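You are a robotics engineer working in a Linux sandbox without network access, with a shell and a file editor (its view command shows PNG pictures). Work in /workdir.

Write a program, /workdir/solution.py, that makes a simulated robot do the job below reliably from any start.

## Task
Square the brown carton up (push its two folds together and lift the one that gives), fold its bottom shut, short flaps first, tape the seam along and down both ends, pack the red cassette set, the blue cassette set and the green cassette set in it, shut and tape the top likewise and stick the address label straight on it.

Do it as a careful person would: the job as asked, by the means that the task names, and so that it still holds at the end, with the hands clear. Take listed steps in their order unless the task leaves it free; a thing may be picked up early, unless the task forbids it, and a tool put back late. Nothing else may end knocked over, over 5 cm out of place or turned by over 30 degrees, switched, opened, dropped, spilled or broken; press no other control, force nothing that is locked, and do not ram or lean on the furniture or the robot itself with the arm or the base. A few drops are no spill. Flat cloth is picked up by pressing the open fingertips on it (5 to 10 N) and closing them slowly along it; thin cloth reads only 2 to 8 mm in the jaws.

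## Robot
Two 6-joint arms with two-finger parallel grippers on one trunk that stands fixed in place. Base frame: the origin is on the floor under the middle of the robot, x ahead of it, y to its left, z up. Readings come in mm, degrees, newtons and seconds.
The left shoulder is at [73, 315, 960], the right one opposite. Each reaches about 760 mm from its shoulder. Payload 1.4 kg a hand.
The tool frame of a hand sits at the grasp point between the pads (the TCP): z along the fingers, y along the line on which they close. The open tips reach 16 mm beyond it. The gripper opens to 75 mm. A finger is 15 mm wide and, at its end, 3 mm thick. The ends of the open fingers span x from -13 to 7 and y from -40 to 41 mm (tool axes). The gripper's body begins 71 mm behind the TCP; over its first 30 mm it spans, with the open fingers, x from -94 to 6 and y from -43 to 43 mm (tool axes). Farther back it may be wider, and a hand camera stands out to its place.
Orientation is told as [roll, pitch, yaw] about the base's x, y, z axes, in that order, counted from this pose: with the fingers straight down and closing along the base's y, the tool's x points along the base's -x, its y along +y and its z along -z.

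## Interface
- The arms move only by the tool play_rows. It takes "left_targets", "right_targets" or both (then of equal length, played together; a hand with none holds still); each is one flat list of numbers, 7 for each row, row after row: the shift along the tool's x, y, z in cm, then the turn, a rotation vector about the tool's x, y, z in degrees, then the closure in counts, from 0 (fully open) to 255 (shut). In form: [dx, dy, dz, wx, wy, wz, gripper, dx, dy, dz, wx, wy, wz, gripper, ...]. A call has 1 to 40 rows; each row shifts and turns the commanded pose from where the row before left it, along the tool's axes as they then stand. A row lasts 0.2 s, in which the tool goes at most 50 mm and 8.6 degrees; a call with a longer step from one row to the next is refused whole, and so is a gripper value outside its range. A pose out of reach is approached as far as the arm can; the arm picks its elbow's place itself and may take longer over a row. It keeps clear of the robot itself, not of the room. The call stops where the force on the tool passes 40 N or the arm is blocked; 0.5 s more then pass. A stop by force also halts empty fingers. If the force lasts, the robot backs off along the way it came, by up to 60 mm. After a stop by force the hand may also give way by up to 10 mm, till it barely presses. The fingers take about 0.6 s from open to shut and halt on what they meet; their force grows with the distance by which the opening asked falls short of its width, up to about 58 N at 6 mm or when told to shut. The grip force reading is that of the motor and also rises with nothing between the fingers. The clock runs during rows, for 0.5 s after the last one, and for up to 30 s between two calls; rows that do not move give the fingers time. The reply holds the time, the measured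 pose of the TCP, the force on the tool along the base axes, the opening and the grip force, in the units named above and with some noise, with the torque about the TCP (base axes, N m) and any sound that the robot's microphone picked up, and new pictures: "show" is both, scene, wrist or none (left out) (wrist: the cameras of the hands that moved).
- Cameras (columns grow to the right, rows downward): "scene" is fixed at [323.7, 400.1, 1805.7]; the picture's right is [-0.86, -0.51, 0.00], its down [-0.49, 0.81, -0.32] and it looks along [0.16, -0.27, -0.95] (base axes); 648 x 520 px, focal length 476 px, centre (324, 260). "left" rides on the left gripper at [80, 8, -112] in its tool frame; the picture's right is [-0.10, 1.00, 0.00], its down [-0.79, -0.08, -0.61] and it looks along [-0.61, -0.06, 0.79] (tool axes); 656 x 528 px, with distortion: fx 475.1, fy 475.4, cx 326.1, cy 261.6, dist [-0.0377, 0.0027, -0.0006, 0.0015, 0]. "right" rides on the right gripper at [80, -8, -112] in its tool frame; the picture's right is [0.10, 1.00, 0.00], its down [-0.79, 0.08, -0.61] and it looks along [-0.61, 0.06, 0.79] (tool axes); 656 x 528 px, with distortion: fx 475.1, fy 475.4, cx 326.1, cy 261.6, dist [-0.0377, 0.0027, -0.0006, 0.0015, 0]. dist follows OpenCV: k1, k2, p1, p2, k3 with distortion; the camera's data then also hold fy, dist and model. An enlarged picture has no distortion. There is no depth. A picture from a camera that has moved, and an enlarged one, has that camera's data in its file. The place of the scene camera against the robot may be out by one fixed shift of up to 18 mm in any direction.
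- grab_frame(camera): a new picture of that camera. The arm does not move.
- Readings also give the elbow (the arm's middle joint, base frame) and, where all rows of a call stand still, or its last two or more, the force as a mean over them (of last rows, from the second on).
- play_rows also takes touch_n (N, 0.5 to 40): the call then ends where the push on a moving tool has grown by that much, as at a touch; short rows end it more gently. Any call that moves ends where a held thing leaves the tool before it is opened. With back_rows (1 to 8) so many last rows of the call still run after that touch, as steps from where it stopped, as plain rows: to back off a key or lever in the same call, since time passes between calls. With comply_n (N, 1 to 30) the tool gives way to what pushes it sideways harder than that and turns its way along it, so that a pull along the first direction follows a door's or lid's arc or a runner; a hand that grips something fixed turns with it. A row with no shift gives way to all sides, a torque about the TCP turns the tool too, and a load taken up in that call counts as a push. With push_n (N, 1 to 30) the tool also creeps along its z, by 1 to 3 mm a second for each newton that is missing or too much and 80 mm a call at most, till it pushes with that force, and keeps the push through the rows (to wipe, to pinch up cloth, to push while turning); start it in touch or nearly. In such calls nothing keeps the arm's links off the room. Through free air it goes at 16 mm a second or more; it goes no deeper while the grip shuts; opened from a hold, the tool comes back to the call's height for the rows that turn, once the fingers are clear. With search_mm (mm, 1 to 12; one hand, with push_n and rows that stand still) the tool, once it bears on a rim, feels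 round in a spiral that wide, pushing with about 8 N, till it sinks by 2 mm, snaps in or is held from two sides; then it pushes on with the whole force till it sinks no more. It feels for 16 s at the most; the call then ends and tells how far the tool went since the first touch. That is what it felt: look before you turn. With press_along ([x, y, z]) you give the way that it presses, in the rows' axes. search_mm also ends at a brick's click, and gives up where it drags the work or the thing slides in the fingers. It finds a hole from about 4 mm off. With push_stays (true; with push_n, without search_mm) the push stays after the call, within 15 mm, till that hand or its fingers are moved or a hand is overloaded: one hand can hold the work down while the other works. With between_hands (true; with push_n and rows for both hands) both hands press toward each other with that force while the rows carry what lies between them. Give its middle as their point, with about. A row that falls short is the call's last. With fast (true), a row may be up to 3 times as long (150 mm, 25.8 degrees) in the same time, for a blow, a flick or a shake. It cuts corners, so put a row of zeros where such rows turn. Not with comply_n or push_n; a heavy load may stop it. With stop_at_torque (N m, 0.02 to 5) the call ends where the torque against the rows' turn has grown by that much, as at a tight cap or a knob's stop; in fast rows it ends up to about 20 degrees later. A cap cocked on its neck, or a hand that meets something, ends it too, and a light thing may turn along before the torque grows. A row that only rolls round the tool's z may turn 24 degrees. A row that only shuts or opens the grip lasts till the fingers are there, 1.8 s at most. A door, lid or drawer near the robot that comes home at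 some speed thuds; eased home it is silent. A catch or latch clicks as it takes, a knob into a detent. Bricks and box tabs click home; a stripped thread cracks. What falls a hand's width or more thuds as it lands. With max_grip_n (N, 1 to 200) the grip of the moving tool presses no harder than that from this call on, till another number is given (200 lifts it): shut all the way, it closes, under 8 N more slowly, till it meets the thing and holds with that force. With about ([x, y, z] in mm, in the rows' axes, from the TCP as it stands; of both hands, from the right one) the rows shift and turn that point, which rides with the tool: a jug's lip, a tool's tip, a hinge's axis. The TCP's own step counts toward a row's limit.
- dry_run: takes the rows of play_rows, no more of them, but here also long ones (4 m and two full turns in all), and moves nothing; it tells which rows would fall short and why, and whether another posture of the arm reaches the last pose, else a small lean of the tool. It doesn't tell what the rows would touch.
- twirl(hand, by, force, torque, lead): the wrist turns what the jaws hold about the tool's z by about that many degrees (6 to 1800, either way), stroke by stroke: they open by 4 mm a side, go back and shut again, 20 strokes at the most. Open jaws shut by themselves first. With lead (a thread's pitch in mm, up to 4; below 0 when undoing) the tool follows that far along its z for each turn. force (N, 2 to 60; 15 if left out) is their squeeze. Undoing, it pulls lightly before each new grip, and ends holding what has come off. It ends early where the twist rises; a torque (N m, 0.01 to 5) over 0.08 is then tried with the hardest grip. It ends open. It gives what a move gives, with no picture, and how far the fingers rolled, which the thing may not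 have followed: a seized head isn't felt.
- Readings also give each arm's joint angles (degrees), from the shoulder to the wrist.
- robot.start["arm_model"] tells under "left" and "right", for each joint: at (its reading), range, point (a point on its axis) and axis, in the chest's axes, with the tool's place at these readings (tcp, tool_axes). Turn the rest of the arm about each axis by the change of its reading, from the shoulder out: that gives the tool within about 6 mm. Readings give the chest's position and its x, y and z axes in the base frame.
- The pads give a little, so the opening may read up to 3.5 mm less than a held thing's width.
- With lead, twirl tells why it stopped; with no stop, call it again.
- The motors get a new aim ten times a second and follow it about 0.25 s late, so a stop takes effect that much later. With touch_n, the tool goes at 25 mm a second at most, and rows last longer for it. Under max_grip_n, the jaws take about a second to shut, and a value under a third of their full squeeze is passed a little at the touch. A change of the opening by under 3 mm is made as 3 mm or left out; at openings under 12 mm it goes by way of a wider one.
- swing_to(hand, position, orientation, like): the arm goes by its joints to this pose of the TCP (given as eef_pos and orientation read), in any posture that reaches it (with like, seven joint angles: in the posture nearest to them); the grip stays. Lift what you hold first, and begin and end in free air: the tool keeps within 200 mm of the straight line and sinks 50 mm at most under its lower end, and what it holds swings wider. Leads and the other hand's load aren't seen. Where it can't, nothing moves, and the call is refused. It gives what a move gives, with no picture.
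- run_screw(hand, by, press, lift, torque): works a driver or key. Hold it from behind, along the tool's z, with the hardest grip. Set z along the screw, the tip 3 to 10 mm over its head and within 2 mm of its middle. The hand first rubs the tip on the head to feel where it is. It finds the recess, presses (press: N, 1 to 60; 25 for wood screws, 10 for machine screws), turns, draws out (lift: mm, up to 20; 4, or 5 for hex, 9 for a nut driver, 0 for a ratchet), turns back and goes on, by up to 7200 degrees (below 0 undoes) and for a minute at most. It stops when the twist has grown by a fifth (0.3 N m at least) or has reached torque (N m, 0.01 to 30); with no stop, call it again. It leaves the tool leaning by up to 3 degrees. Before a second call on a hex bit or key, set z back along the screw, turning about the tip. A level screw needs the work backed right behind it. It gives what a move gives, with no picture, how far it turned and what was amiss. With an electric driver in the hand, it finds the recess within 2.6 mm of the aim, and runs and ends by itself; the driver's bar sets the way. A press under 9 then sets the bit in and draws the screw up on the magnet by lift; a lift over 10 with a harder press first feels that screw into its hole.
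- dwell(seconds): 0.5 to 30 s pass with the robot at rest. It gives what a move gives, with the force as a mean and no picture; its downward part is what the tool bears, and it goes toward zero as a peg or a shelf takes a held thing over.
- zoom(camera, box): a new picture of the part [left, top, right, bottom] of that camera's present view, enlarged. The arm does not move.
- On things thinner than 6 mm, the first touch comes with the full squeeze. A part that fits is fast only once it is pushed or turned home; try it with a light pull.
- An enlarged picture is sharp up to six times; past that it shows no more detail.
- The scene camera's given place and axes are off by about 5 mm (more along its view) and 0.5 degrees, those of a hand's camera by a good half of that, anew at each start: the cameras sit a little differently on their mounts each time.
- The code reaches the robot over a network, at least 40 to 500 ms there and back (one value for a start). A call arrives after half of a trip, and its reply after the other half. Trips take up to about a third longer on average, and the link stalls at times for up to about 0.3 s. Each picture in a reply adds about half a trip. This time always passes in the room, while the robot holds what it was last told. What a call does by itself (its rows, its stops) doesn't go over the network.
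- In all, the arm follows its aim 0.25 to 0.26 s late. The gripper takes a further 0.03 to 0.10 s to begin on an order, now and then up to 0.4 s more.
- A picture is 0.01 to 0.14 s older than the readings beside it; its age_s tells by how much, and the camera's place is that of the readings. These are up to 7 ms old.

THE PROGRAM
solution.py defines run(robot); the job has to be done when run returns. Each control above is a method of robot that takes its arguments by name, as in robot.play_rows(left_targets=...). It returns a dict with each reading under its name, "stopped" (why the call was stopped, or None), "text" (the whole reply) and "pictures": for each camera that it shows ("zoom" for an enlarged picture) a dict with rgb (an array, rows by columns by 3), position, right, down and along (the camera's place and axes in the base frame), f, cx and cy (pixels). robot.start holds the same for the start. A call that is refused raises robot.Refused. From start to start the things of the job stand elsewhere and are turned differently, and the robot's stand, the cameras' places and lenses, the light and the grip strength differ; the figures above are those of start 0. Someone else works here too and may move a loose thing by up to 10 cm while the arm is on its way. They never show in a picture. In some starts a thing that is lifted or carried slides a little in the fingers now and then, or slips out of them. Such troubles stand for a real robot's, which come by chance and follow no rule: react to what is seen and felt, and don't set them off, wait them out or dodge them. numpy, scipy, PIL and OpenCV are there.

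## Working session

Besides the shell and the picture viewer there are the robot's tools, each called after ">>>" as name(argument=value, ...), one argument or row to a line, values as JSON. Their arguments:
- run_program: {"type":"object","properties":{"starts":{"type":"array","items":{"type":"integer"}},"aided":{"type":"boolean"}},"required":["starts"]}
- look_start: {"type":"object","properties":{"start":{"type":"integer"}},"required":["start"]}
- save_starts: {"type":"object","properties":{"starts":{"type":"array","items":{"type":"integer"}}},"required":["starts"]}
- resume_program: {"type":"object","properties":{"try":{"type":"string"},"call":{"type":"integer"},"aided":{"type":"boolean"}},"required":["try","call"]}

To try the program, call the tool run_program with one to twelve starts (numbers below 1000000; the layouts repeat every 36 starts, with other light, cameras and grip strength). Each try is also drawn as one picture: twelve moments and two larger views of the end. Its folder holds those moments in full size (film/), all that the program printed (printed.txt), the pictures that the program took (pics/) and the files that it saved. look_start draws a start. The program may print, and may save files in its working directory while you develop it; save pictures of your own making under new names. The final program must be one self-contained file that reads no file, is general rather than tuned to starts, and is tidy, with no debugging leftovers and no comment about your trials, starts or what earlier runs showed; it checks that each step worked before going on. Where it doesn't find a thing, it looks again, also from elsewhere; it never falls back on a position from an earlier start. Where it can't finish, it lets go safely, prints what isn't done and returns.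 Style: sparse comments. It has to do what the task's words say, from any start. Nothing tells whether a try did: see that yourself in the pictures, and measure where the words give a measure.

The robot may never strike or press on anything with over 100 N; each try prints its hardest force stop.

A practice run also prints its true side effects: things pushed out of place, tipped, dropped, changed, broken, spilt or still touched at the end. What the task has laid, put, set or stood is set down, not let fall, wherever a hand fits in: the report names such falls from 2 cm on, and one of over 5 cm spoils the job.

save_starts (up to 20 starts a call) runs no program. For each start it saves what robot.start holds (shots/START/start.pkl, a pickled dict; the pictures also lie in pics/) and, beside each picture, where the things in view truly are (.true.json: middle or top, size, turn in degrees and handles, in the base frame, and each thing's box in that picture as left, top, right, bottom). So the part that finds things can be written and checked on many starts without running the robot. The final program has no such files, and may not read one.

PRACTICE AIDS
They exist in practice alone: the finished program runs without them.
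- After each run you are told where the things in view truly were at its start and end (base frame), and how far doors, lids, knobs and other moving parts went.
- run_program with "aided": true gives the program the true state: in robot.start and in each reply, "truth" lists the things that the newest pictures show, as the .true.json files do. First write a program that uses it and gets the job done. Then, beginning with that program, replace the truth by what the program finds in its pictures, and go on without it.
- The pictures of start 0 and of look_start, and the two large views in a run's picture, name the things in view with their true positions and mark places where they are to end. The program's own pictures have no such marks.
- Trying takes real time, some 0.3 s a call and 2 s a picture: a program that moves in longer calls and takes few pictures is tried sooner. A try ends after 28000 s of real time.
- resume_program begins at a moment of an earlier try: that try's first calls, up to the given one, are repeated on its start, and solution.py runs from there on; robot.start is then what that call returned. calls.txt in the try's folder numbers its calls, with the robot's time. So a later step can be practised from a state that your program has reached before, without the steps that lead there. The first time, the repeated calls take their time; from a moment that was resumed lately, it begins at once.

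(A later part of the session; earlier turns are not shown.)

```bash
cd /workdir && cat src/see.py src/eyes.py src/find.py
```

```text
def first_hit(eye, points, blocks, shrink=0.0):
    """How far along the way from the eye to each point the first block lies, as a fraction."""
    first = np.full(points.shape[:-1], np.inf)
    for block in blocks:
        half = np.maximum(block.size / 2 - shrink, 0.01)
        start, way = (eye - block.middle) @ block.axes, (points - eye) @ block.axes + 1e-9
        a, b = (-half - start) / way, (half - start) / way
        enter = np.minimum(a, b).max(-1)
        first = np.minimum(first, np.where((enter < np.maximum(a, b).min(-1)) & (enter > 0), enter, np.inf))
    return first


def edge_samples(blocks, spacing):
    """Points along the blocks' edges: the block, the edge's axis and the place in units of the block's size."""
    rows = []
    for (b, block), axis in itertools.product(enumerate(blocks), range(3)):
        count = int(block.size[axis] / spacing)
        corners = itertools.product((-0.5, 0.5) if block.size[0] > 5 else (0,), (-0.5, 0.5))
        for t, corner in itertools.product(range(count), corners):
            rows.append((b, axis, *np.insert(corner, axis, (t + 0.5) / count - 0.5)))
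    rows = np.array(rows)
    return rows[:, 0].astype(int), rows[:, 1].astype(int), rows[:, 2:]


def edge_points(blocks, samples):
    which, axis, place = samples
    middles, axes, sizes = (np.array([getattr(b, k) for b in blocks])[which] for k in ('middle', 'axes', 'size'))
    return middles + (axes @ (place * sizes)[..., None])[..., 0], axes[np.arange(len(which)), :, axis]


def facing(block, eye):
    """Of a thin plate, whose rims look dark, only the face that is turned to the eye."""
    if block.size[0] > 5:
        return block
    normal = block.axes[:, 0] * np.sign((eye - block.middle) @ block.axes[:, 0])
    return Block(block.middle + normal * block.size[0] / 2, block.axes, block.size * vec(0, 1, 1))


def edge_evidence(view, blocks, samples, colour, others, offsets):
    """For the edge points in sight: their indices, normals, whether they are on the outline, and how much
    the picture looks like their edge at each offset along the normal."""
    blocks = [facing(b, view.p) for b in blocks]
    points, ways = edge_points(blocks, samples)
    sight = points - view.p
    seen = (first_hit(view.p, points, blocks + others, 0.6) > 1) & (np.abs((unit(sight) * ways).sum(-1)) < 0.95)
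    seen = np.flatnonzero(seen & (view.sample(view.free, points[None])[0] > 0.9))
    if not len(seen):
        return seen, np.zeros((0, 3)), np.zeros(0, bool), np.zeros((0, len(offsets)))
    points, normals = points[seen], unit(np.cross(sight, ways)[seen])
    pixel = norm(sight[seen])[:, None, None] / view.K[0, 0] * normals[:, None]
    line = points[:, None] + offsets[:, None] * normals[:, None]
    tones = view.tones()
    step = sum(view.sample(tones, line + pixel + ways[seen, None] * t) - view.sample(tones, line - pixel + ways[seen, None] * t)
               for t in (-1.5, 0, 1.5)) / 3
    strength = norm(step) + 2 * norm(step - step.mean(-1, keepdims=True))
    body = [np.isfinite(first_hit(view.p, points + s * 1.5 * normals, blocks))[:, None] for s in (-1, 1)]
    shown = [view.sample(view.mask(colour), line + s * 2.5 * pixel) for s in (-1, 1)]
    gate = np.prod([np.where(b, m, 1 - 0.6 * m) for b, m in zip(body, shown)], 0) * np.where(body[0] & body[1], 0.6, 1)
    return seen, normals, (body[0] ^ body[1])[:, 0], strength / (strength + 0.3) * gate * view.sample(view.free, line)


def fit(shape, guess, sigma, views, colour, others=(), spacing=7.0):
    """The values near guess for which the edges of the blocks shape(values) lie on edges in the views.

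    Also returns the share of the outline that the pictures bear out and the length of it in sight."""
    guess, sigma, random = np.array(guess, float), np.array(sigma, float), np.random.default_rng(0)
    samples, values = edge_samples(shape(guess), spacing), guess
    for spread in (1, 0.5, 0.2, 0.06):
        blocks = shape(values)
        points = edge_points(blocks, samples)[0]
        moves = np.array([edge_points(shape(values + 0.01 * s), samples)[0] - points for s in np.diag(sigma)]) * 100
        reach = 2 + 2 * spread * np.percentile(norm(norm(moves).T), 90)
        offsets = np.linspace(-reach, reach, 101)
        parts = [edge_evidence(v, blocks, samples, colour, list(others), offsets) for v in views]
        seen, normals, outline, evidence = map(np.concatenate, zip(*parts))
        if outline.sum() < 5:
            return guess, 0.0, 0.0
        slopes, rows = (moves[:, seen] * normals).sum(-1) * 50 / reach, np.arange(len(seen))
        best, scatter = np.zeros(len(guess)), np.full(len(guess), float(spread))
        for width in (9, 7, 5, 3, 2, 1):
            smooth = ndimage.uniform_filter1d(ndimage.maximum_filter1d(evidence, width), width + 1 - width % 2)
            trials = best + scatter * random.normal(size=(300, len(guess)))
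            score = smooth[rows, np.clip(np.rint(trials @ slopes).astype(int) + 50, 0, 100)].sum(1)
            elite = trials[np.argsort(norm(trials + (values - guess) / sigma) ** 2 * 0.5 - score)[:20]]
            best, scatter = elite.mean(0), elite.std(0) * 1.2 + 0.03 * spread
        values = values + best * sigma
    found = ndimage.maximum_filter1d(evidence, int(150 / reach) | 1)[rows, np.clip(np.rint(best @ slopes).astype(int) + 50, 0, 100)]
    return values, (found[outline] > 0.3).mean(), outline.sum() * spacing


CELL = 5.0
GROUND = np.stack(np.meshgrid(np.arange(150, 880, CELL), np.arange(-850, 800, CELL), [TABLE], indexing='ij'), -1)[:, :, 0]


def plan_of(views, colour, height, others=()):
    """For each cell of the table, how well the views agree on that colour at that height; nan where none sees it."""
    points, total, count = GROUND + Z * height, 0, 0
    for view in views:
        free = (view.sample(view.free, points) > 0.9) & (first_hit(view.p, points, others) > 1)
        total, count = total + free * view.sample(view.mask(colour), points), count + free
    return total / np.where(count, count, np.nan)


def patch(yaw, size, offset=(0, 0), rim=15.0):
    """A template for plans: a rectangle against its surround."""
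    half = np.ceil((norm(vec(*size)) / 2 + norm(vec(*offset)) + rim) / CELL)
    cells = np.stack(np.meshgrid(*[np.arange(-half, half + 1) * CELL] * 2, indexing='ij'), -1) @ rot(Z, yaw)[:2, :2]
    beyond = (np.abs(cells - offset) - np.divide(size, 2)).max(-1)
    inner, outer = beyond < 0, (beyond > 0) & (beyond < rim)
    return inner / inner.sum() - 0.7 * outer / outer.sum()


def locate(layers, period=180, count=3, least=0.2):
    """The few (x, y, yaw) at which the layers, each a plan with a patch's size and offset, match best."""
    yaws, found = np.arange(0, period, 5), []
    scores = np.array([sum(cv2.filter2D(np.nan_to_num(plan, nan=0.15), -1, patch(yaw, *form)) for plan, *form in layers) for yaw in yaws])
    while len(found) < count and scores.max() > least * len(layers):
        k, i, j = np.unravel_index(np.argmax(scores), scores.shape)
        found.append(vec(*GROUND[i, j, :2], wrap(yaws[k])))
        scores[np.abs(wrap(yaws - yaws[k], period)) < 30, max(i - 3, 0):i + 4, max(j - 3, 0):j + 4] = 0
    return found


def best_fit(shape, guesses, *details, least=0.55):
    """Of the fits from several guesses, the values that the pictures bear out best; None if they bear out none."""
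    values, best = None, least
    for guess in guesses:
        found, support, _ = fit(shape, guess, *details)
        if support > best:
            values, best = found, support
        if best > 0.85:
            break
    return values
def looking(side, target, azimuth, dip, distance, roll):
    """The hand's poses for which its camera, sighting that way, has the target in the free part of its picture."""
    s = -SIGN[side]
    mount = Rot.from_matrix(np.column_stack([vec(-0.1 * s, 1, 0), vec(-0.79, -0.08 * s, -0.61), vec(-0.61, -0.06 * s, 0.79)]))
    sight = rot(Z, azimuth) @ rot(Y, dip) @ np.column_stack([Y, Z, X])
    R = sight @ rot(Z, roll) @ rot(X, -12) @ mount.as_matrix().T
    return target - sight[..., 2] * distance[..., None] - R @ vec(80, 8 * s, -112), R


class Eyes:
    """Takes pictures and puts their cameras where they truly are."""

    def __init__(self, arms):
        self.a, self.robot = arms, arms.robot
        self.error = {source: np.zeros(6) for source in ('scene', *SIDES)}
        self.white = dict.fromkeys(self.error, vec(150, 145, 130))
        self.whole = self.scene()

    def view(self, source, picture):
        view, a = View(picture, source), self.a
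        p, R = (np.zeros(3), np.eye(3)) if source == 'scene' else a.told(source)
        view.mount = (view.p - p) @ R, R.T @ view.R
        view.arms = {s: (a.joints(s) - ZERO[s], a.opening(s), a.load[s]) for s in SIDES}
        return self.place(view)

    def place(self, view):
        error, source = self.error[view.source], view.source
        p, R = (np.zeros(3), np.eye(3)) if source == 'scene' else forward(source, view.arms[source][0] + ZERO[source])[:2]
        view.p, view.R = p + R @ (view.mount[0] + error[:3]), R @ view.mount[1] @ from_rotvec(error[3:])
        view.reset(self.white[source])
        for side, (q, width, load) in view.arms.items():
            for i, balls in enumerate(arm_solids(side, q + ZERO[side], width, load)):
                if side != source or i not in (1, 2, 4, 5):
                    view.hide(balls)
        return view

    def hand(self, side):
        self.a.reply = self.robot.dwell(seconds=0.5)
        return self.view(side, self.robot.grab_frame(camera=side)['pictures'][side])

    def scene(self, middle=None, size=420.0):
        """The fixed camera's picture, enlarged round middle."""
        if middle is None:
            return self.view('scene', self.robot.grab_frame(camera='scene')['pictures']['scene'])
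        whole = self.whole
        full = vec(*whole.rgb.shape[1::-1])
        half = full / 2 * np.clip(size * whole.K[0, 0] / norm(middle - whole.p) / full[1], 1 / 6, 0.99)
        centre = np.clip(whole.project(middle), half, full - half)
        box = [int(v) for v in (*(centre - half), *(centre + half))]
        return self.view('scene', self.robot.zoom(camera='scene', box=box)['pictures']['zoom'])

    def aim(self, side, target, blocks, azimuth, dip, distance, roll=0.0):
        """Brings a hand's camera to bear on the target, as nearly that way as the arm can."""
        a, noise = self.a, self.a.random.normal(size=(500, 4)) * np.linspace(0, 1.6, 500)[:, None]
        values = vec(azimuth, dip, distance, roll) + noise * (25, 12, 0.08 * distance, 60)
        p, R = looking(side, target, *values.T)
        good = np.flatnonzero(a.score(side, p[:, None], R[:, None], a.width(side), blocks, load=a.load[side]) > 11)
        sight = Block((self.whole.p + target) / 2, frame(target - self.whole.p, X), (150, 150, norm(target - self.whole.p)))
        hides = gap(arm_balls(side, inverse(side, p[good], R[good])[0], 0), [sight]) < 0
        for i in good[np.argsort(norm(noise[good]) + 0.8 * hides)][:4]:
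            try:
                a.travel(side, p[i], R[i], blocks)
                return
            except Trouble:
                continue

    def look(self, side, *sight, **options):
        self.aim(side, *sight, **options)
        return self.hand(side)

    def survey(self):
        """Looks at the leaflet and the table from many postures and corrects the models of arms and cameras.

        Returns the views of the table and the marks that were seen."""
        a, views, tables, middle = self.a, [], [], vec(780, -50, 890)
        room = [Block((600, 0, TABLE), 0, (1200, 2400, 190)), easel((570, 0), 90, 1200)]
        for side in SIDES:
            a.park(side, room)
        self.whole = self.scene()
        scenes = [self.whole] + [self.scene(vec(450, y, TABLE), 480) for y in (-380, 0, 380)]
        for rolls in ((-25, 25), (-130, -95, -60, -20, 20, 60, 95, 130), (-110, -40, 40, 110), (-80, 0, 80)):
            for side in SIDES:
                s = SIGN[side]
                for roll in rolls:
                    azimuth, dip, distance = a.random.uniform((-5, 8, 330), (50, 50, 560))
                    views.append(self.look(side, middle, room, azimuth * s, dip, distance, roll))
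                for x, y, azimuth in ((340, 40, 45), (520, 130, 20), (520, 480, -15), (330, 380, -10)) if len(rolls) == 8 else ():
                    tables.append(self.look(side, vec(x, -y * s, TABLE), room, azimuth * s, 72, 600))
                a.park(side, room)
            if len(rolls) == 2:
                middle = rough_middle(views, middle)
                scenes.append(self.scene(middle, 520))
                continue
            errors, marks, shares = calibrate(scenes, views + tables)
            if all(sum(n >= 15 for v, n in zip(views + tables, shares[1:]) if v.source == s) >= 8 for s in SIDES):
                break
        for source, error in errors.items():
            self.error[source] = error[:6]
        for side in SIDES:
            ZERO[side], FOOT[side] = errors[side][6:12], FOOT[side] + errors[side][12:]
        self.balance([self.place(v) for v in scenes + tables])
        a.resume()
        return [self.place(v) for v in scenes + tables], marks

    def balance(self, views):
        """Takes each camera's white from the grey table."""
        points = GROUND[40:86:3, 80:250:3]
        for source in self.white:
            seen = np.concatenate([v.sample(v.rgb, points)[v.sample(v.free, points) > 0.9] for v in views if v.source == source])
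            self.white[source] = np.median(seen[seen.min(1) > 0.75 * np.percentile(seen.min(1), 85)], 0)

    def shift(self, d, views):
        """Moves the origin of the whole model."""
        for side in SIDES:
            FOOT[side] = FOOT[side] + d
        self.error['scene'][:3] += d
        self.a.resume()
        for view in views:
            self.place(view)
LABEL = vec(76, 114)


def gun_parts(x, y, yaw):
    """The handle and the roll of the gun as it lies on its side."""
    at = lambda *local: vec(x, y, TABLE) + rot(Z, yaw) @ vec(*local)
    return [Block(at(-89.5, -20, 29), yaw, (130, 24, 32)), Block(at(35, 8, 29), yaw, (80, 80, 50))]


def label_sheet(x, y, yaw, height=75.0):
    return Block((x, y, TABLE + height), rot(Z, yaw) @ np.column_stack([Z, X, Y]), (0.2, *LABEL))


def find_table(views):
    """The table's near edge and its left and right ends."""
    grey = np.nan_to_num(plan_of(views, 'paper', 0)) > 0.5
    xs, ys = GROUND[:, 0, 0], GROUND[0, :, 1]
    near = np.argmax(grey[:, np.abs(ys) < 450].mean(1) > 0.25)
    ends = ys[ndimage.binary_opening(grey[near + 10:near + 70].mean(0) > 0.5, np.ones(15))]
    return xs[near] - CELL / 2, ends.max(), ends.min()


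def inside(table, points, margin=(0, 0)):
    """How far the points lie within the table's edges, less a margin at its near edge and at its ends."""
    near, left, right = table
    return np.minimum(points[..., 0] - near - margin[0], np.minimum(left - points[..., 1], points[..., 1] - right) - margin[1])


def find_leaflet(marks):
    marks = marks[(marks[:, 2] > TABLE + 85) & (marks[:, 0] > 540) & (np.abs(marks[:, 1]) < 600)]
    if len(marks) < 30:
        raise Trouble('the leaflet is not to be seen')
    feet = marks[:, :2] - np.outer(marks[:, 2] - TABLE, (0.577, 0))
    line = least_squares(lambda k: k[0] + k[1] * feet[:, 1] - feet[:, 0], (np.median(feet[:, 0]), 0), loss='cauchy', f_scale=4).x
    y = np.percentile(marks[np.abs(line[0] + line[1] * feet[:, 1] - feet[:, 0]) < 8, 1], (1, 99)).mean() - 18
    return easel((line[0] + line[1] * y, y), bearing((line[1], 1)), 470)


def find_flat(views, others=()):
    """The flat carton's (x, y, yaw) and how far it seems to lie over the table."""
    shape = lambda k: lying(*k[:3], lift=k[3]).plates()
    guesses = [(*(p[:2] - 70 * heading(p[2])[:2]), p[2], 0) for p in locate([(plan_of(views, 'card', 10, others), (340, 240))], count=2)]
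    values = best_fit(shape, guesses, (7, 7, 2, 6), views, 'card', others, 12)
    if values is None:
        return None
    middle = vec(*values[:2], TABLE + values[3] + 11) + 70 * heading(values[2])

    def slots(yaw):
        lines = middle + np.array(list(itertools.product((-105, -85, -65, 65, 85, 105), range(-40, -19), (0,))))[:, (1, 0, 2)] @ rot(Z, yaw).T
        tones, free = (np.concatenate([v.sample(image(v), lines.reshape(6, -1, 3)) for v in views])
                       for image in (lambda v: v.tones()[..., 1], lambda v: v.free))
        return np.mean((np.median(tones, 1) - tones.min(1))[free.min(1) > 0.9].tolist() or 0.2)

    yaw = wrap(max((values[2], values[2] + 180), key=slots))
    return best_fit(shape, [(*(middle - 70 * heading(yaw))[:2], yaw, values[3])], (2, 2, 1, 3), views, 'card', others, 12)


def find_gun(views, others=()):
    guesses = locate([(plan_of(views, 'red', 57, others), (62, 62), (35, 8)), (plan_of(views, 'red', 42, others), (130, 24), (-90, -20)),
                      (plan_of(views, 'tape', 53, others), (100, 100), (35, 8))], 360, 1, 0.3)
    return best_fit(lambda k: gun_parts(*k)[:1], guesses, (4, 4, 3), views, 'red', [*others, *(gun_parts(*g)[1] for g in guesses)], 4, least=0.4)


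def find_label(views, table, others=()):
    """The label as it lies on its feeder."""
    dark = plan_of(views, 'dark', 72, others) * (inside(table, GROUND, (10, 70)) > 0), (120, 118), (0, 26)
    light = ndimage.grey_closing(np.nan_to_num(plan_of(views, 'paper', 75, others)), 3), LABEL
    guesses = [g for g in locate([dark, dark, light], 360, 8) if abs(wrap(g[2] + 90)) < 75]
    return best_fit(lambda k: [label_sheet(*k)], guesses, (6, 6, 4), views, 'paper', others, 4)


def find_cassette(views, colour, others=(), masked=()):
    """A cassette set that stands on its long edge."""
    clear = np.all([b.distance(GROUND + Z * 30) > 0 for b in [TABLE_TOP, *masked]], 0)
    guesses = locate([(plan_of(views, colour, height, others) * clear, CASSETTE[:2]) for height in (70, 45)])
    return best_fit(lambda k: [cassette(*k)], [(*g, 0) for g in guesses], (8, 8, 5, 3), views, colour, others, 6)
```

```bash
cd /workdir && cat src/kin.py src/space.py src/carry.py
```

```text
import itertools
import re

import cv2
import numpy as np
from scipy import linalg, ndimage, sparse
from scipy.optimize import least_squares
from scipy.spatial.transform import Rotation as Rot

X, Y, Z = np.eye(3)
SIDES = ('left', 'right')
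OTHER = {'left': 'right', 'right': 'left'}
SIGN = {'left': -1.0, 'right': 1.0}
DOWN = np.diag([-1.0, 1.0, -1.0])
AHEAD = np.array([[0, 0, 1.0], [0, 1, 0], [-1, 0, 0]])
LIMITS = np.array([[-148, 173], [-88, 118], [2, 175], [-88, 88], [2, 178], [-118, 118]], float)
UPPER, FORE, FORE_ANGLE = 264.0, np.hypot(245, 60), np.arctan2(60, 245)
TIP = np.array([0, 0, 16.0])
TABLE = 740.0
STIFFNESS = np.array([360, 400, 400, 14, 13.5, 14])
FLEX = np.array([0, 0.12, 0, 0.42, 0.7, 0.5])
HAND_WEIGHT = 9.0 * Z, np.array([-30, 0, -100.0])
READ_FOOT = {side: np.array([60, -300 * SIGN[side], 960]) for side in SIDES}
FOOT_AXES = Rot.from_euler('y', -0.55, degrees=True).as_matrix()
# The survey corrects these: where each arm's foot truly is, and the error of each joint's reading.
FOOT = dict(READ_FOOT)
ZERO = {side: np.zeros(6) for side in SIDES}


def vec(*v):
    return np.array(v, float)


def norm(v):
    return np.linalg.norm(v, axis=-1)


def unit(v):
    return np.asarray(v, float) / norm(v)[..., None]


def sin(deg):
    return np.sin(np.radians(deg))


def cos(deg):
    return np.cos(np.radians(deg))


def heading(deg):
    return vec(cos(deg), sin(deg), 0)


def bearing(v):
    return np.degrees(np.arctan2(v[1], v[0]))


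def wrap(deg, period=360.0):
    return (deg + period / 2) % period - period / 2


def rot(axis, deg):
    """Rotation matrix, or a stack of them for an array of angles."""
    k = np.cross(np.eye(3), unit(axis))
    deg = np.asarray(deg, float)[..., None, None]
    return np.eye(3) + sin(deg) * k + (1 - cos(deg)) * (k @ k)


def rotvec(R):
    return np.degrees(Rot.from_matrix(R).as_rotvec())


def from_rotvec(w):
    return Rot.from_rotvec(np.radians(w)).as_matrix()


def from_rpy(rpy):
    return Rot.from_euler('xyz', rpy, degrees=True).as_matrix() @ DOWN


def frame(z, y):
    """Tool axes with the fingers along z, closing as nearly as can be along y."""
    z = unit(z)
    y = unit(y - z * (z @ y))
    return np.column_stack([np.cross(y, z), y, z])


def forward(side, q):
    """TCP, tool axes and the (origin, axes) of upper arm, forearm and wrist, for one or many postures."""
    s, q = SIGN[side], np.moveaxis(np.asarray(q, float), -1, 0)
    R0 = FOOT_AXES @ rot(Z, s * q[0])
    shoulder = FOOT[side] + R0 @ vec(20, 0, 0)
    R1 = R0 @ rot(Y, q[1])
    elbow = shoulder + R1 @ vec(0, 0, UPPER)
    R2 = R1 @ rot(Y, q[2] - 90)
    wrist = elbow + R2 @ vec(245, 0, 60)
    R3 = R2 @ rot(Y, q[3])
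    R5 = R3 @ rot(Z, -s * (q[4] - 90)) @ rot(X, s * q[5])
    tcp = wrist + R3 @ vec(74, 0, 0) + R5 @ vec(166.3, 0, -44)
    return tcp, R5 @ AHEAD, ((shoulder, R1), (elbow, R2), (wrist, R3))


def inverse(side, p, R):
    """Joint angles for one or many poses, and the degrees left to the nearest limit."""
    s = SIGN[side]
    x, y, z = np.moveaxis((p - R @ vec(44, 0, 166.3) - FOOT[side]) @ FOOT_AXES, -1, 0)
    azimuth = np.degrees(np.arctan2(y, x))
    M = rot(Z, -azimuth) @ FOOT_AXES.T @ R @ AHEAD.T
    pitch = wrap(np.degrees(np.arctan2(-M[..., 2, 0], M[..., 0, 0])) - 60) + 60
    yaw = np.degrees(np.arcsin(np.clip(M[..., 1, 0], -1, 1)))
    M = rot(Z, -yaw) @ rot(Y, -pitch) @ M
    roll = np.degrees(np.arctan2(M[..., 2, 1], M[..., 1, 1]))
    r, h = np.hypot(x, y) - 20 - 74 * cos(pitch), z + 74 * sin(pitch)
    d = np.hypot(r, h)
    bend = np.arccos(np.clip((d * d - UPPER ** 2 - FORE ** 2) / (2 * UPPER * FORE), -1, 1))
    lean = np.degrees(np.arctan2(r, h) - np.arctan2(FORE * np.sin(bend), UPPER + FORE * np.cos(bend)))
    elbow = np.degrees(bend + FORE_ANGLE)
    q = np.stack([s * azimuth, lean, elbow, pitch - lean - elbow + 90, 90 - s * yaw, s * roll], -1)
    room = np.minimum(q - ZERO[side] - LIMITS[:, 0], LIMITS[:, 1] + ZERO[side] - q).min(-1)
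    return q, np.minimum(room, (UPPER + FORE - d) / 2)


def read_joints(side, p, R):
    """The joints' readings that go with a pose as the robot tells it."""
    return inverse(side, FOOT[side] + FOOT_AXES @ (p - READ_FOOT[side]), FOOT_AXES @ R)[0]


def read_pose(side, q):
    """The pose that the robot tells for these readings of its joints."""
    p, R, _ = forward(side, q)
    return READ_FOOT[side] + (p - FOOT[side]) @ FOOT_AXES, FOOT_AXES.T @ R


def jacobian(side, q):
    """Shift in mm and turn in degrees of the tool for each degree of each joint."""
    p, R, _ = forward(side, np.vstack([q, q + 0.01 * np.eye(6)]))
    return np.hstack([p[1:] - p[0], rotvec(R[1:] @ R[0].T)]).T / 0.01


def torques(side, q, force, at):
    """The joints' torques with which the tool's point at pushes with force."""
    return jacobian(side, q).T @ np.concatenate([np.degrees(force), np.cross(forward(side, q)[1] @ at, force)]) / 1000


def yielding(side, q, force, at):
    """By how many degrees the soft joints give way under that push."""
    return np.degrees(torques(side, q, force, at) / STIFFNESS)


def droop(side, q, weight=None):
    """What weight bends the joints by beyond their readings."""
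    return -FLEX * sum(torques(side, q, *w) for w in (HAND_WEIGHT, weight) if w is not None)


def braced(side, p, R, force, at=TIP):
    """The pose to ask for so that the soft joints hold the tool at (p, R) while its point at pushes with force."""
    q = inverse(side, p, R)[0]
    return forward(side, q + yielding(side, q, force, at))[:2]
# Balls (x, y, z, radius) that cover the arm's links, the hand and one finger.
LINK_BALLS = (
    np.array([(0, 0, z, 42) for z in (70, 135, 200, 264)], float),
    np.array([(x, 0, 60, r) for x, r in ((40, 40), (90, 34), (140, 32), (190, 34), (245, 44))], float),
    np.array([(40, 0, 0, 34), (74, 0, 38, 34), (74, 0, 62, 32)], float))
HAND_BALLS = np.array([(x, y, -78, 14) for x in (-83, -57, -31, -5) for y in (-31, 0, 31)]
                      + [(-85, 0, -102, 14), (-44, 0, -112, 30), (-44, 0, -140, 30), (-44, 0, -168, 34)]
                      + [(x, 0, -126, 9) for x in (5, 25, 45, 65)] + [(88, 0, -123, 21)], float)
FINGER_BALLS = np.array([(1, 1, 12, 4), (2, 2, -3, 4), (-16, 2, -3, 4), (0, 5, -25, 6), (-16, 5, -25, 6),
                         (-34, 5, -25, 6), (-3, 10, -50, 10), (-27, 10, -50, 10), (-52, 10, -50, 10),
                         (-84, 10, -61, 10)], float)
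FINGER_HULL = np.array([(6, 1.5, 14, 1), (-5, 1.5, 14, 1)] + [(x, y, -70, 1) for x in (6, -94) for y in (0, 22)], float)


class Block:
    """A box with its middle, its axes and its full size."""

    def __init__(self, middle, axes, size):
        self.middle, self.size = np.array(middle, float), np.array(size, float)
        self.axes = rot(Z, axes) if np.isscalar(axes) else axes

    def distance(self, points):
        d = np.abs((points - self.middle) @ self.axes) - self.size / 2
        return norm(np.maximum(d, 0)) + np.minimum(d.max(-1), 0)


def place_balls(balls, p, R):
    centres = p[..., None, :] + balls[:, :3] @ np.swapaxes(R, -1, -2)
    return np.concatenate([centres, np.broadcast_to(balls[:, 3:], centres.shape[:-1] + (1,))], -1)


def arm_balls(side, q, width, load=None, tips=True):
    """Balls round the arm in postures q; without tips the finger ends are left out."""
    p, R, links = forward(side, q)
    finger = FINGER_BALLS[0 if tips else 3:] + vec(0, width / 2, 0, 0)
    hand = [HAND_BALLS, finger, finger * vec(1, -1, 1, 1)] + ([] if load is None else [load])
    parts = [place_balls(b, *link) for b, link in zip(LINK_BALLS, links)]
    return np.concatenate(parts + [place_balls(np.concatenate(hand), p, R)], -2)


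def arm_solids(side, q, width, load=None):
    """Groups of balls whose hulls cover the arm, for what it hides from a camera."""
    p, R, links = forward(side, q)
    finger = FINGER_HULL + vec(0, width / 2, 0, 0)
    hand = [HAND_BALLS[:13], HAND_BALLS[13:16], HAND_BALLS[16:], finger, finger * vec(1, -1, 1, 1)] + ([] if load is None else [load])
    return [place_balls(b, *link) for b, link in zip(LINK_BALLS, links)] + [place_balls(b, p, R) for b in hand]


def outline(block, spacing=20.0):
    """Points round a block at its middle height, as balls without size."""
    corners = block.size[:2] / 2 * np.array([(1, 1), (-1, 1), (-1, -1), (1, -1), (1, 1)])
    rim = np.concatenate([np.linspace(p, q, int(norm(q - p) / spacing) + 1, False) for p, q in zip(corners, corners[1:])])
    return np.pad(block.middle + rim @ block.axes[:, :2].T, ((0, 0), (0, 1)))


def gap(balls, blocks):
    """The least distance between the balls and the blocks."""
    least = np.full(balls.shape[:-2], 1e3)
    for block in blocks:
        least = np.minimum(least, (block.distance(balls[..., :3]) - balls[..., 3]).min(-1))
    return least


def gap_between(a, b):
    """The least distance between two arms; the robot wants more room round the links than round the hands."""
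    ra, rb = (c[..., 3] + 9 * (np.arange(c.shape[-2]) < 12) for c in (a, b))
    return (norm(a[..., :, None, :3] - b[..., None, :, :3]) - ra[..., :, None] - rb[..., None, :]).min((-1, -2))


TABLE_TOP = Block((600, 0, TABLE - 50), 0, (1200, 2400, 100))
ROBOT_BODY = [Block((0, 0, 870), 0, (330, 900, 50)), Block((0, 0, 1200), 0, (70, 70, 700)),
              Block((0, 0, 1620), 0, (260, 420, 220))]


def hand(azimuth, tilt, roll=0.0):
    """Tool axes: fingers lean from straight down toward azimuth, then the hand rolls about them."""
    return rot(Z, azimuth) @ rot(Y, -np.asarray(tilt, float)) @ DOWN @ rot(Z, roll)


def hands(azimuths, tilts, rolls):
    return hand(*np.array(list(itertools.product(azimuths, tilts, rolls)), float).T)


def easel(foot, yaw, width=425.0):
    """The leaning leaflet and its stand; foot is the middle of its lower edge, which runs along yaw."""
    back = np.cross(heading(yaw), Z)
    back *= np.sign(back[0])
    axes = frame(Z * cos(30) + back * sin(30), back)
    return Block(vec(*foot[:2], TABLE) + axes @ vec(0, 60, 140), axes, (width, 125, 325))
def cassette_grips(shifts=(0,)):
    """The tool's poses in a cassette set's frame."""
    grips = list(itertools.product(shifts, (0, -12, 12, -25, 25), (1, -1)))
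    return (np.array([vec(shift, 0, 26) for shift, _, _ in grips]),
            np.array([frame(vec(sin(tilt), 0, -cos(tilt)), Y * flip) for _, tilt, flip in grips]))


def from_above(thing, grips, heights):
    ps = thing.middle + grips[0] @ thing.axes.T
    return ps[:, None] + np.outer(heights, Z), repeated(thing.axes @ grips[1], len(heights))


def cassette_again(b, colour, views):
    """Where a cassette set stands now, first sought where it stood."""
    old, others = b.things[colour], b.solids(colour)
    guess = *old.middle[:2], bearing(old.axes[:, 0]), 0
    pose = best_fit(lambda k: [cassette(*k)], [guess], (5, 5, 4, 1), views, colour, others, 6, least=0.65)
    return find_cassette(views, colour, others, [b.things['gun'], b.things['leaflet']]) if pose is None else pose


def pick_cassette(b, colour, goals, obstacles, shifts):
    """Grips a cassette set so that it can be set down at one of the goals; returns that goal and the grip."""
    a, grips = b.a, cassette_grips(shifts)
    awkward = 6 * np.abs(grips[1][:, 0, 2]) + np.abs(grips[0][:, 0]) / 6
    putting = np.array([a.score('left', *from_above(g, grips, (0, 30, 70, 125)), 46, obstacles, other=False) for g in goals])
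    for _ in range(5):
        thing, around = b.things[colour], b.blocks(colour)
        taking = a.score('left', *from_above(thing, grips, (0, 30, 70)), 62, around, other=False)
        table = np.minimum(np.minimum(taking, putting), 9) * 3 - awkward - 0.1 * np.arange(len(goals))[:, None]
        g, k = np.unravel_index(np.argmax(table), table.shape)
        note('pick', colour, g, grips[0][k], grips[1][k][:, 2], taking[k], putting[g, k])
        if min(taking[k], putting[g, k]) < -2:
            raise Trouble(f'the {colour} cassette set is out of reach')
        grip = grips[0][k], grips[1][k]
        p, R = thing.middle + thing.axes @ grip[0], thing.axes @ grip[1]
        a.closure['left'] = counts(62)
        a.reach('left', p + Z * 70, R, b.blocks())
        pose = cassette_again(b, colour, [b.e.hand('left'), b.e.scene(thing.middle, 380)])
        if pose is None:
            pose = b.search(f'{colour} cassette set', lambda views: cassette_again(b, colour, views), thing.middle, ['left'])
            b.things[colour] = cassette(*pose[:3])
            continue
        now = b.things[colour] = cassette(*pose[:2], bearing(thing.axes[:, 0]) + wrap(pose[2] - bearing(thing.axes[:, 0]), 180))
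        if norm(now.middle - thing.middle) > 12 or now.axes[:, 0] @ thing.axes[:, 0] < cos(10):
            continue
        p, R = now.middle + now.axes @ grip[0], now.axes @ grip[1]
        a.move('left', p + Z * 40, R)
        if not a.move('left', p, speed=12) and 30 < a.grip('left', 0, max_grip_n=35) < 42:
            centres = (np.array(list(itertools.product((-40, 0, 40), (0,), (-18, 18)))) - grip[0]) @ grip[1]
            a.hold('left', np.column_stack([centres, np.full(6, 24)]), 1.7, -grip[0] @ grip[1])
            return goals[g], grip
        a.grip('left', 62)
        a.move('left', p + Z * 70, R)
    raise Trouble(f'the {colour} cassette set could not be gripped')


def stage(b, colour, zones):
    """Sets a cassette set down outside the zones."""
    a, old = b.a, b.things[colour]
    places = [cassette(x, y, yaw) for x in np.arange(b.table[0] + 50, 660, 25) for y in np.arange(50, 700, 25) for yaw in range(0, 360, 45)]
    outlines = np.array([outline(p) for p in places])
    free = ((gap(outlines, zones) > 0) & (gap(outlines, b.blocks(colour)[1:]) > 36) & (inside(b.table, outlines, (15, 25)).min(-1) > 0)
            & (np.abs(norm(outlines.mean(1)[:, :2] - FOOT['left'][:2]) - 365) < 120))
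    places = sorted((p for p, ok in zip(places, free) if ok), key=lambda p: norm(p.middle - old.middle) - 30 * p.axes[0] @ old.axes[0])
    if not places:
        raise Trouble(f'there is no room for the {colour} cassette set')
    for _ in range(4):
        goal, grip = pick_cassette(b, colour, places[:12] + places[12::5][:20], b.blocks(colour), (0,))
        p, R = goal.middle + goal.axes @ grip[0], goal.axes @ grip[1]
        if not (a.shift('left', Z * 30) or a.travel('left', p + Z * 30, R, b.blocks(colour)) or a.opening('left') < 25):
            a.move('left', p - Z, speed=6)
            b.things[colour] = goal
        else:
            b.things[colour] = cassette(*a.point('left')[:2], bearing(a.pose('left')[1][:, 0]))
        a.hold('left', None)
        a.grip('left', 60)
        a.shift('left', Z * 70)
        if b.things[colour] is goal:
            return
        b.things[colour] = cassette(*b.search(f'{colour} cassette set', lambda v: cassette_again(b, colour, v), b.things[colour].middle, ['left'])[:3])
    raise Trouble(f'the {colour} cassette set keeps slipping')
```

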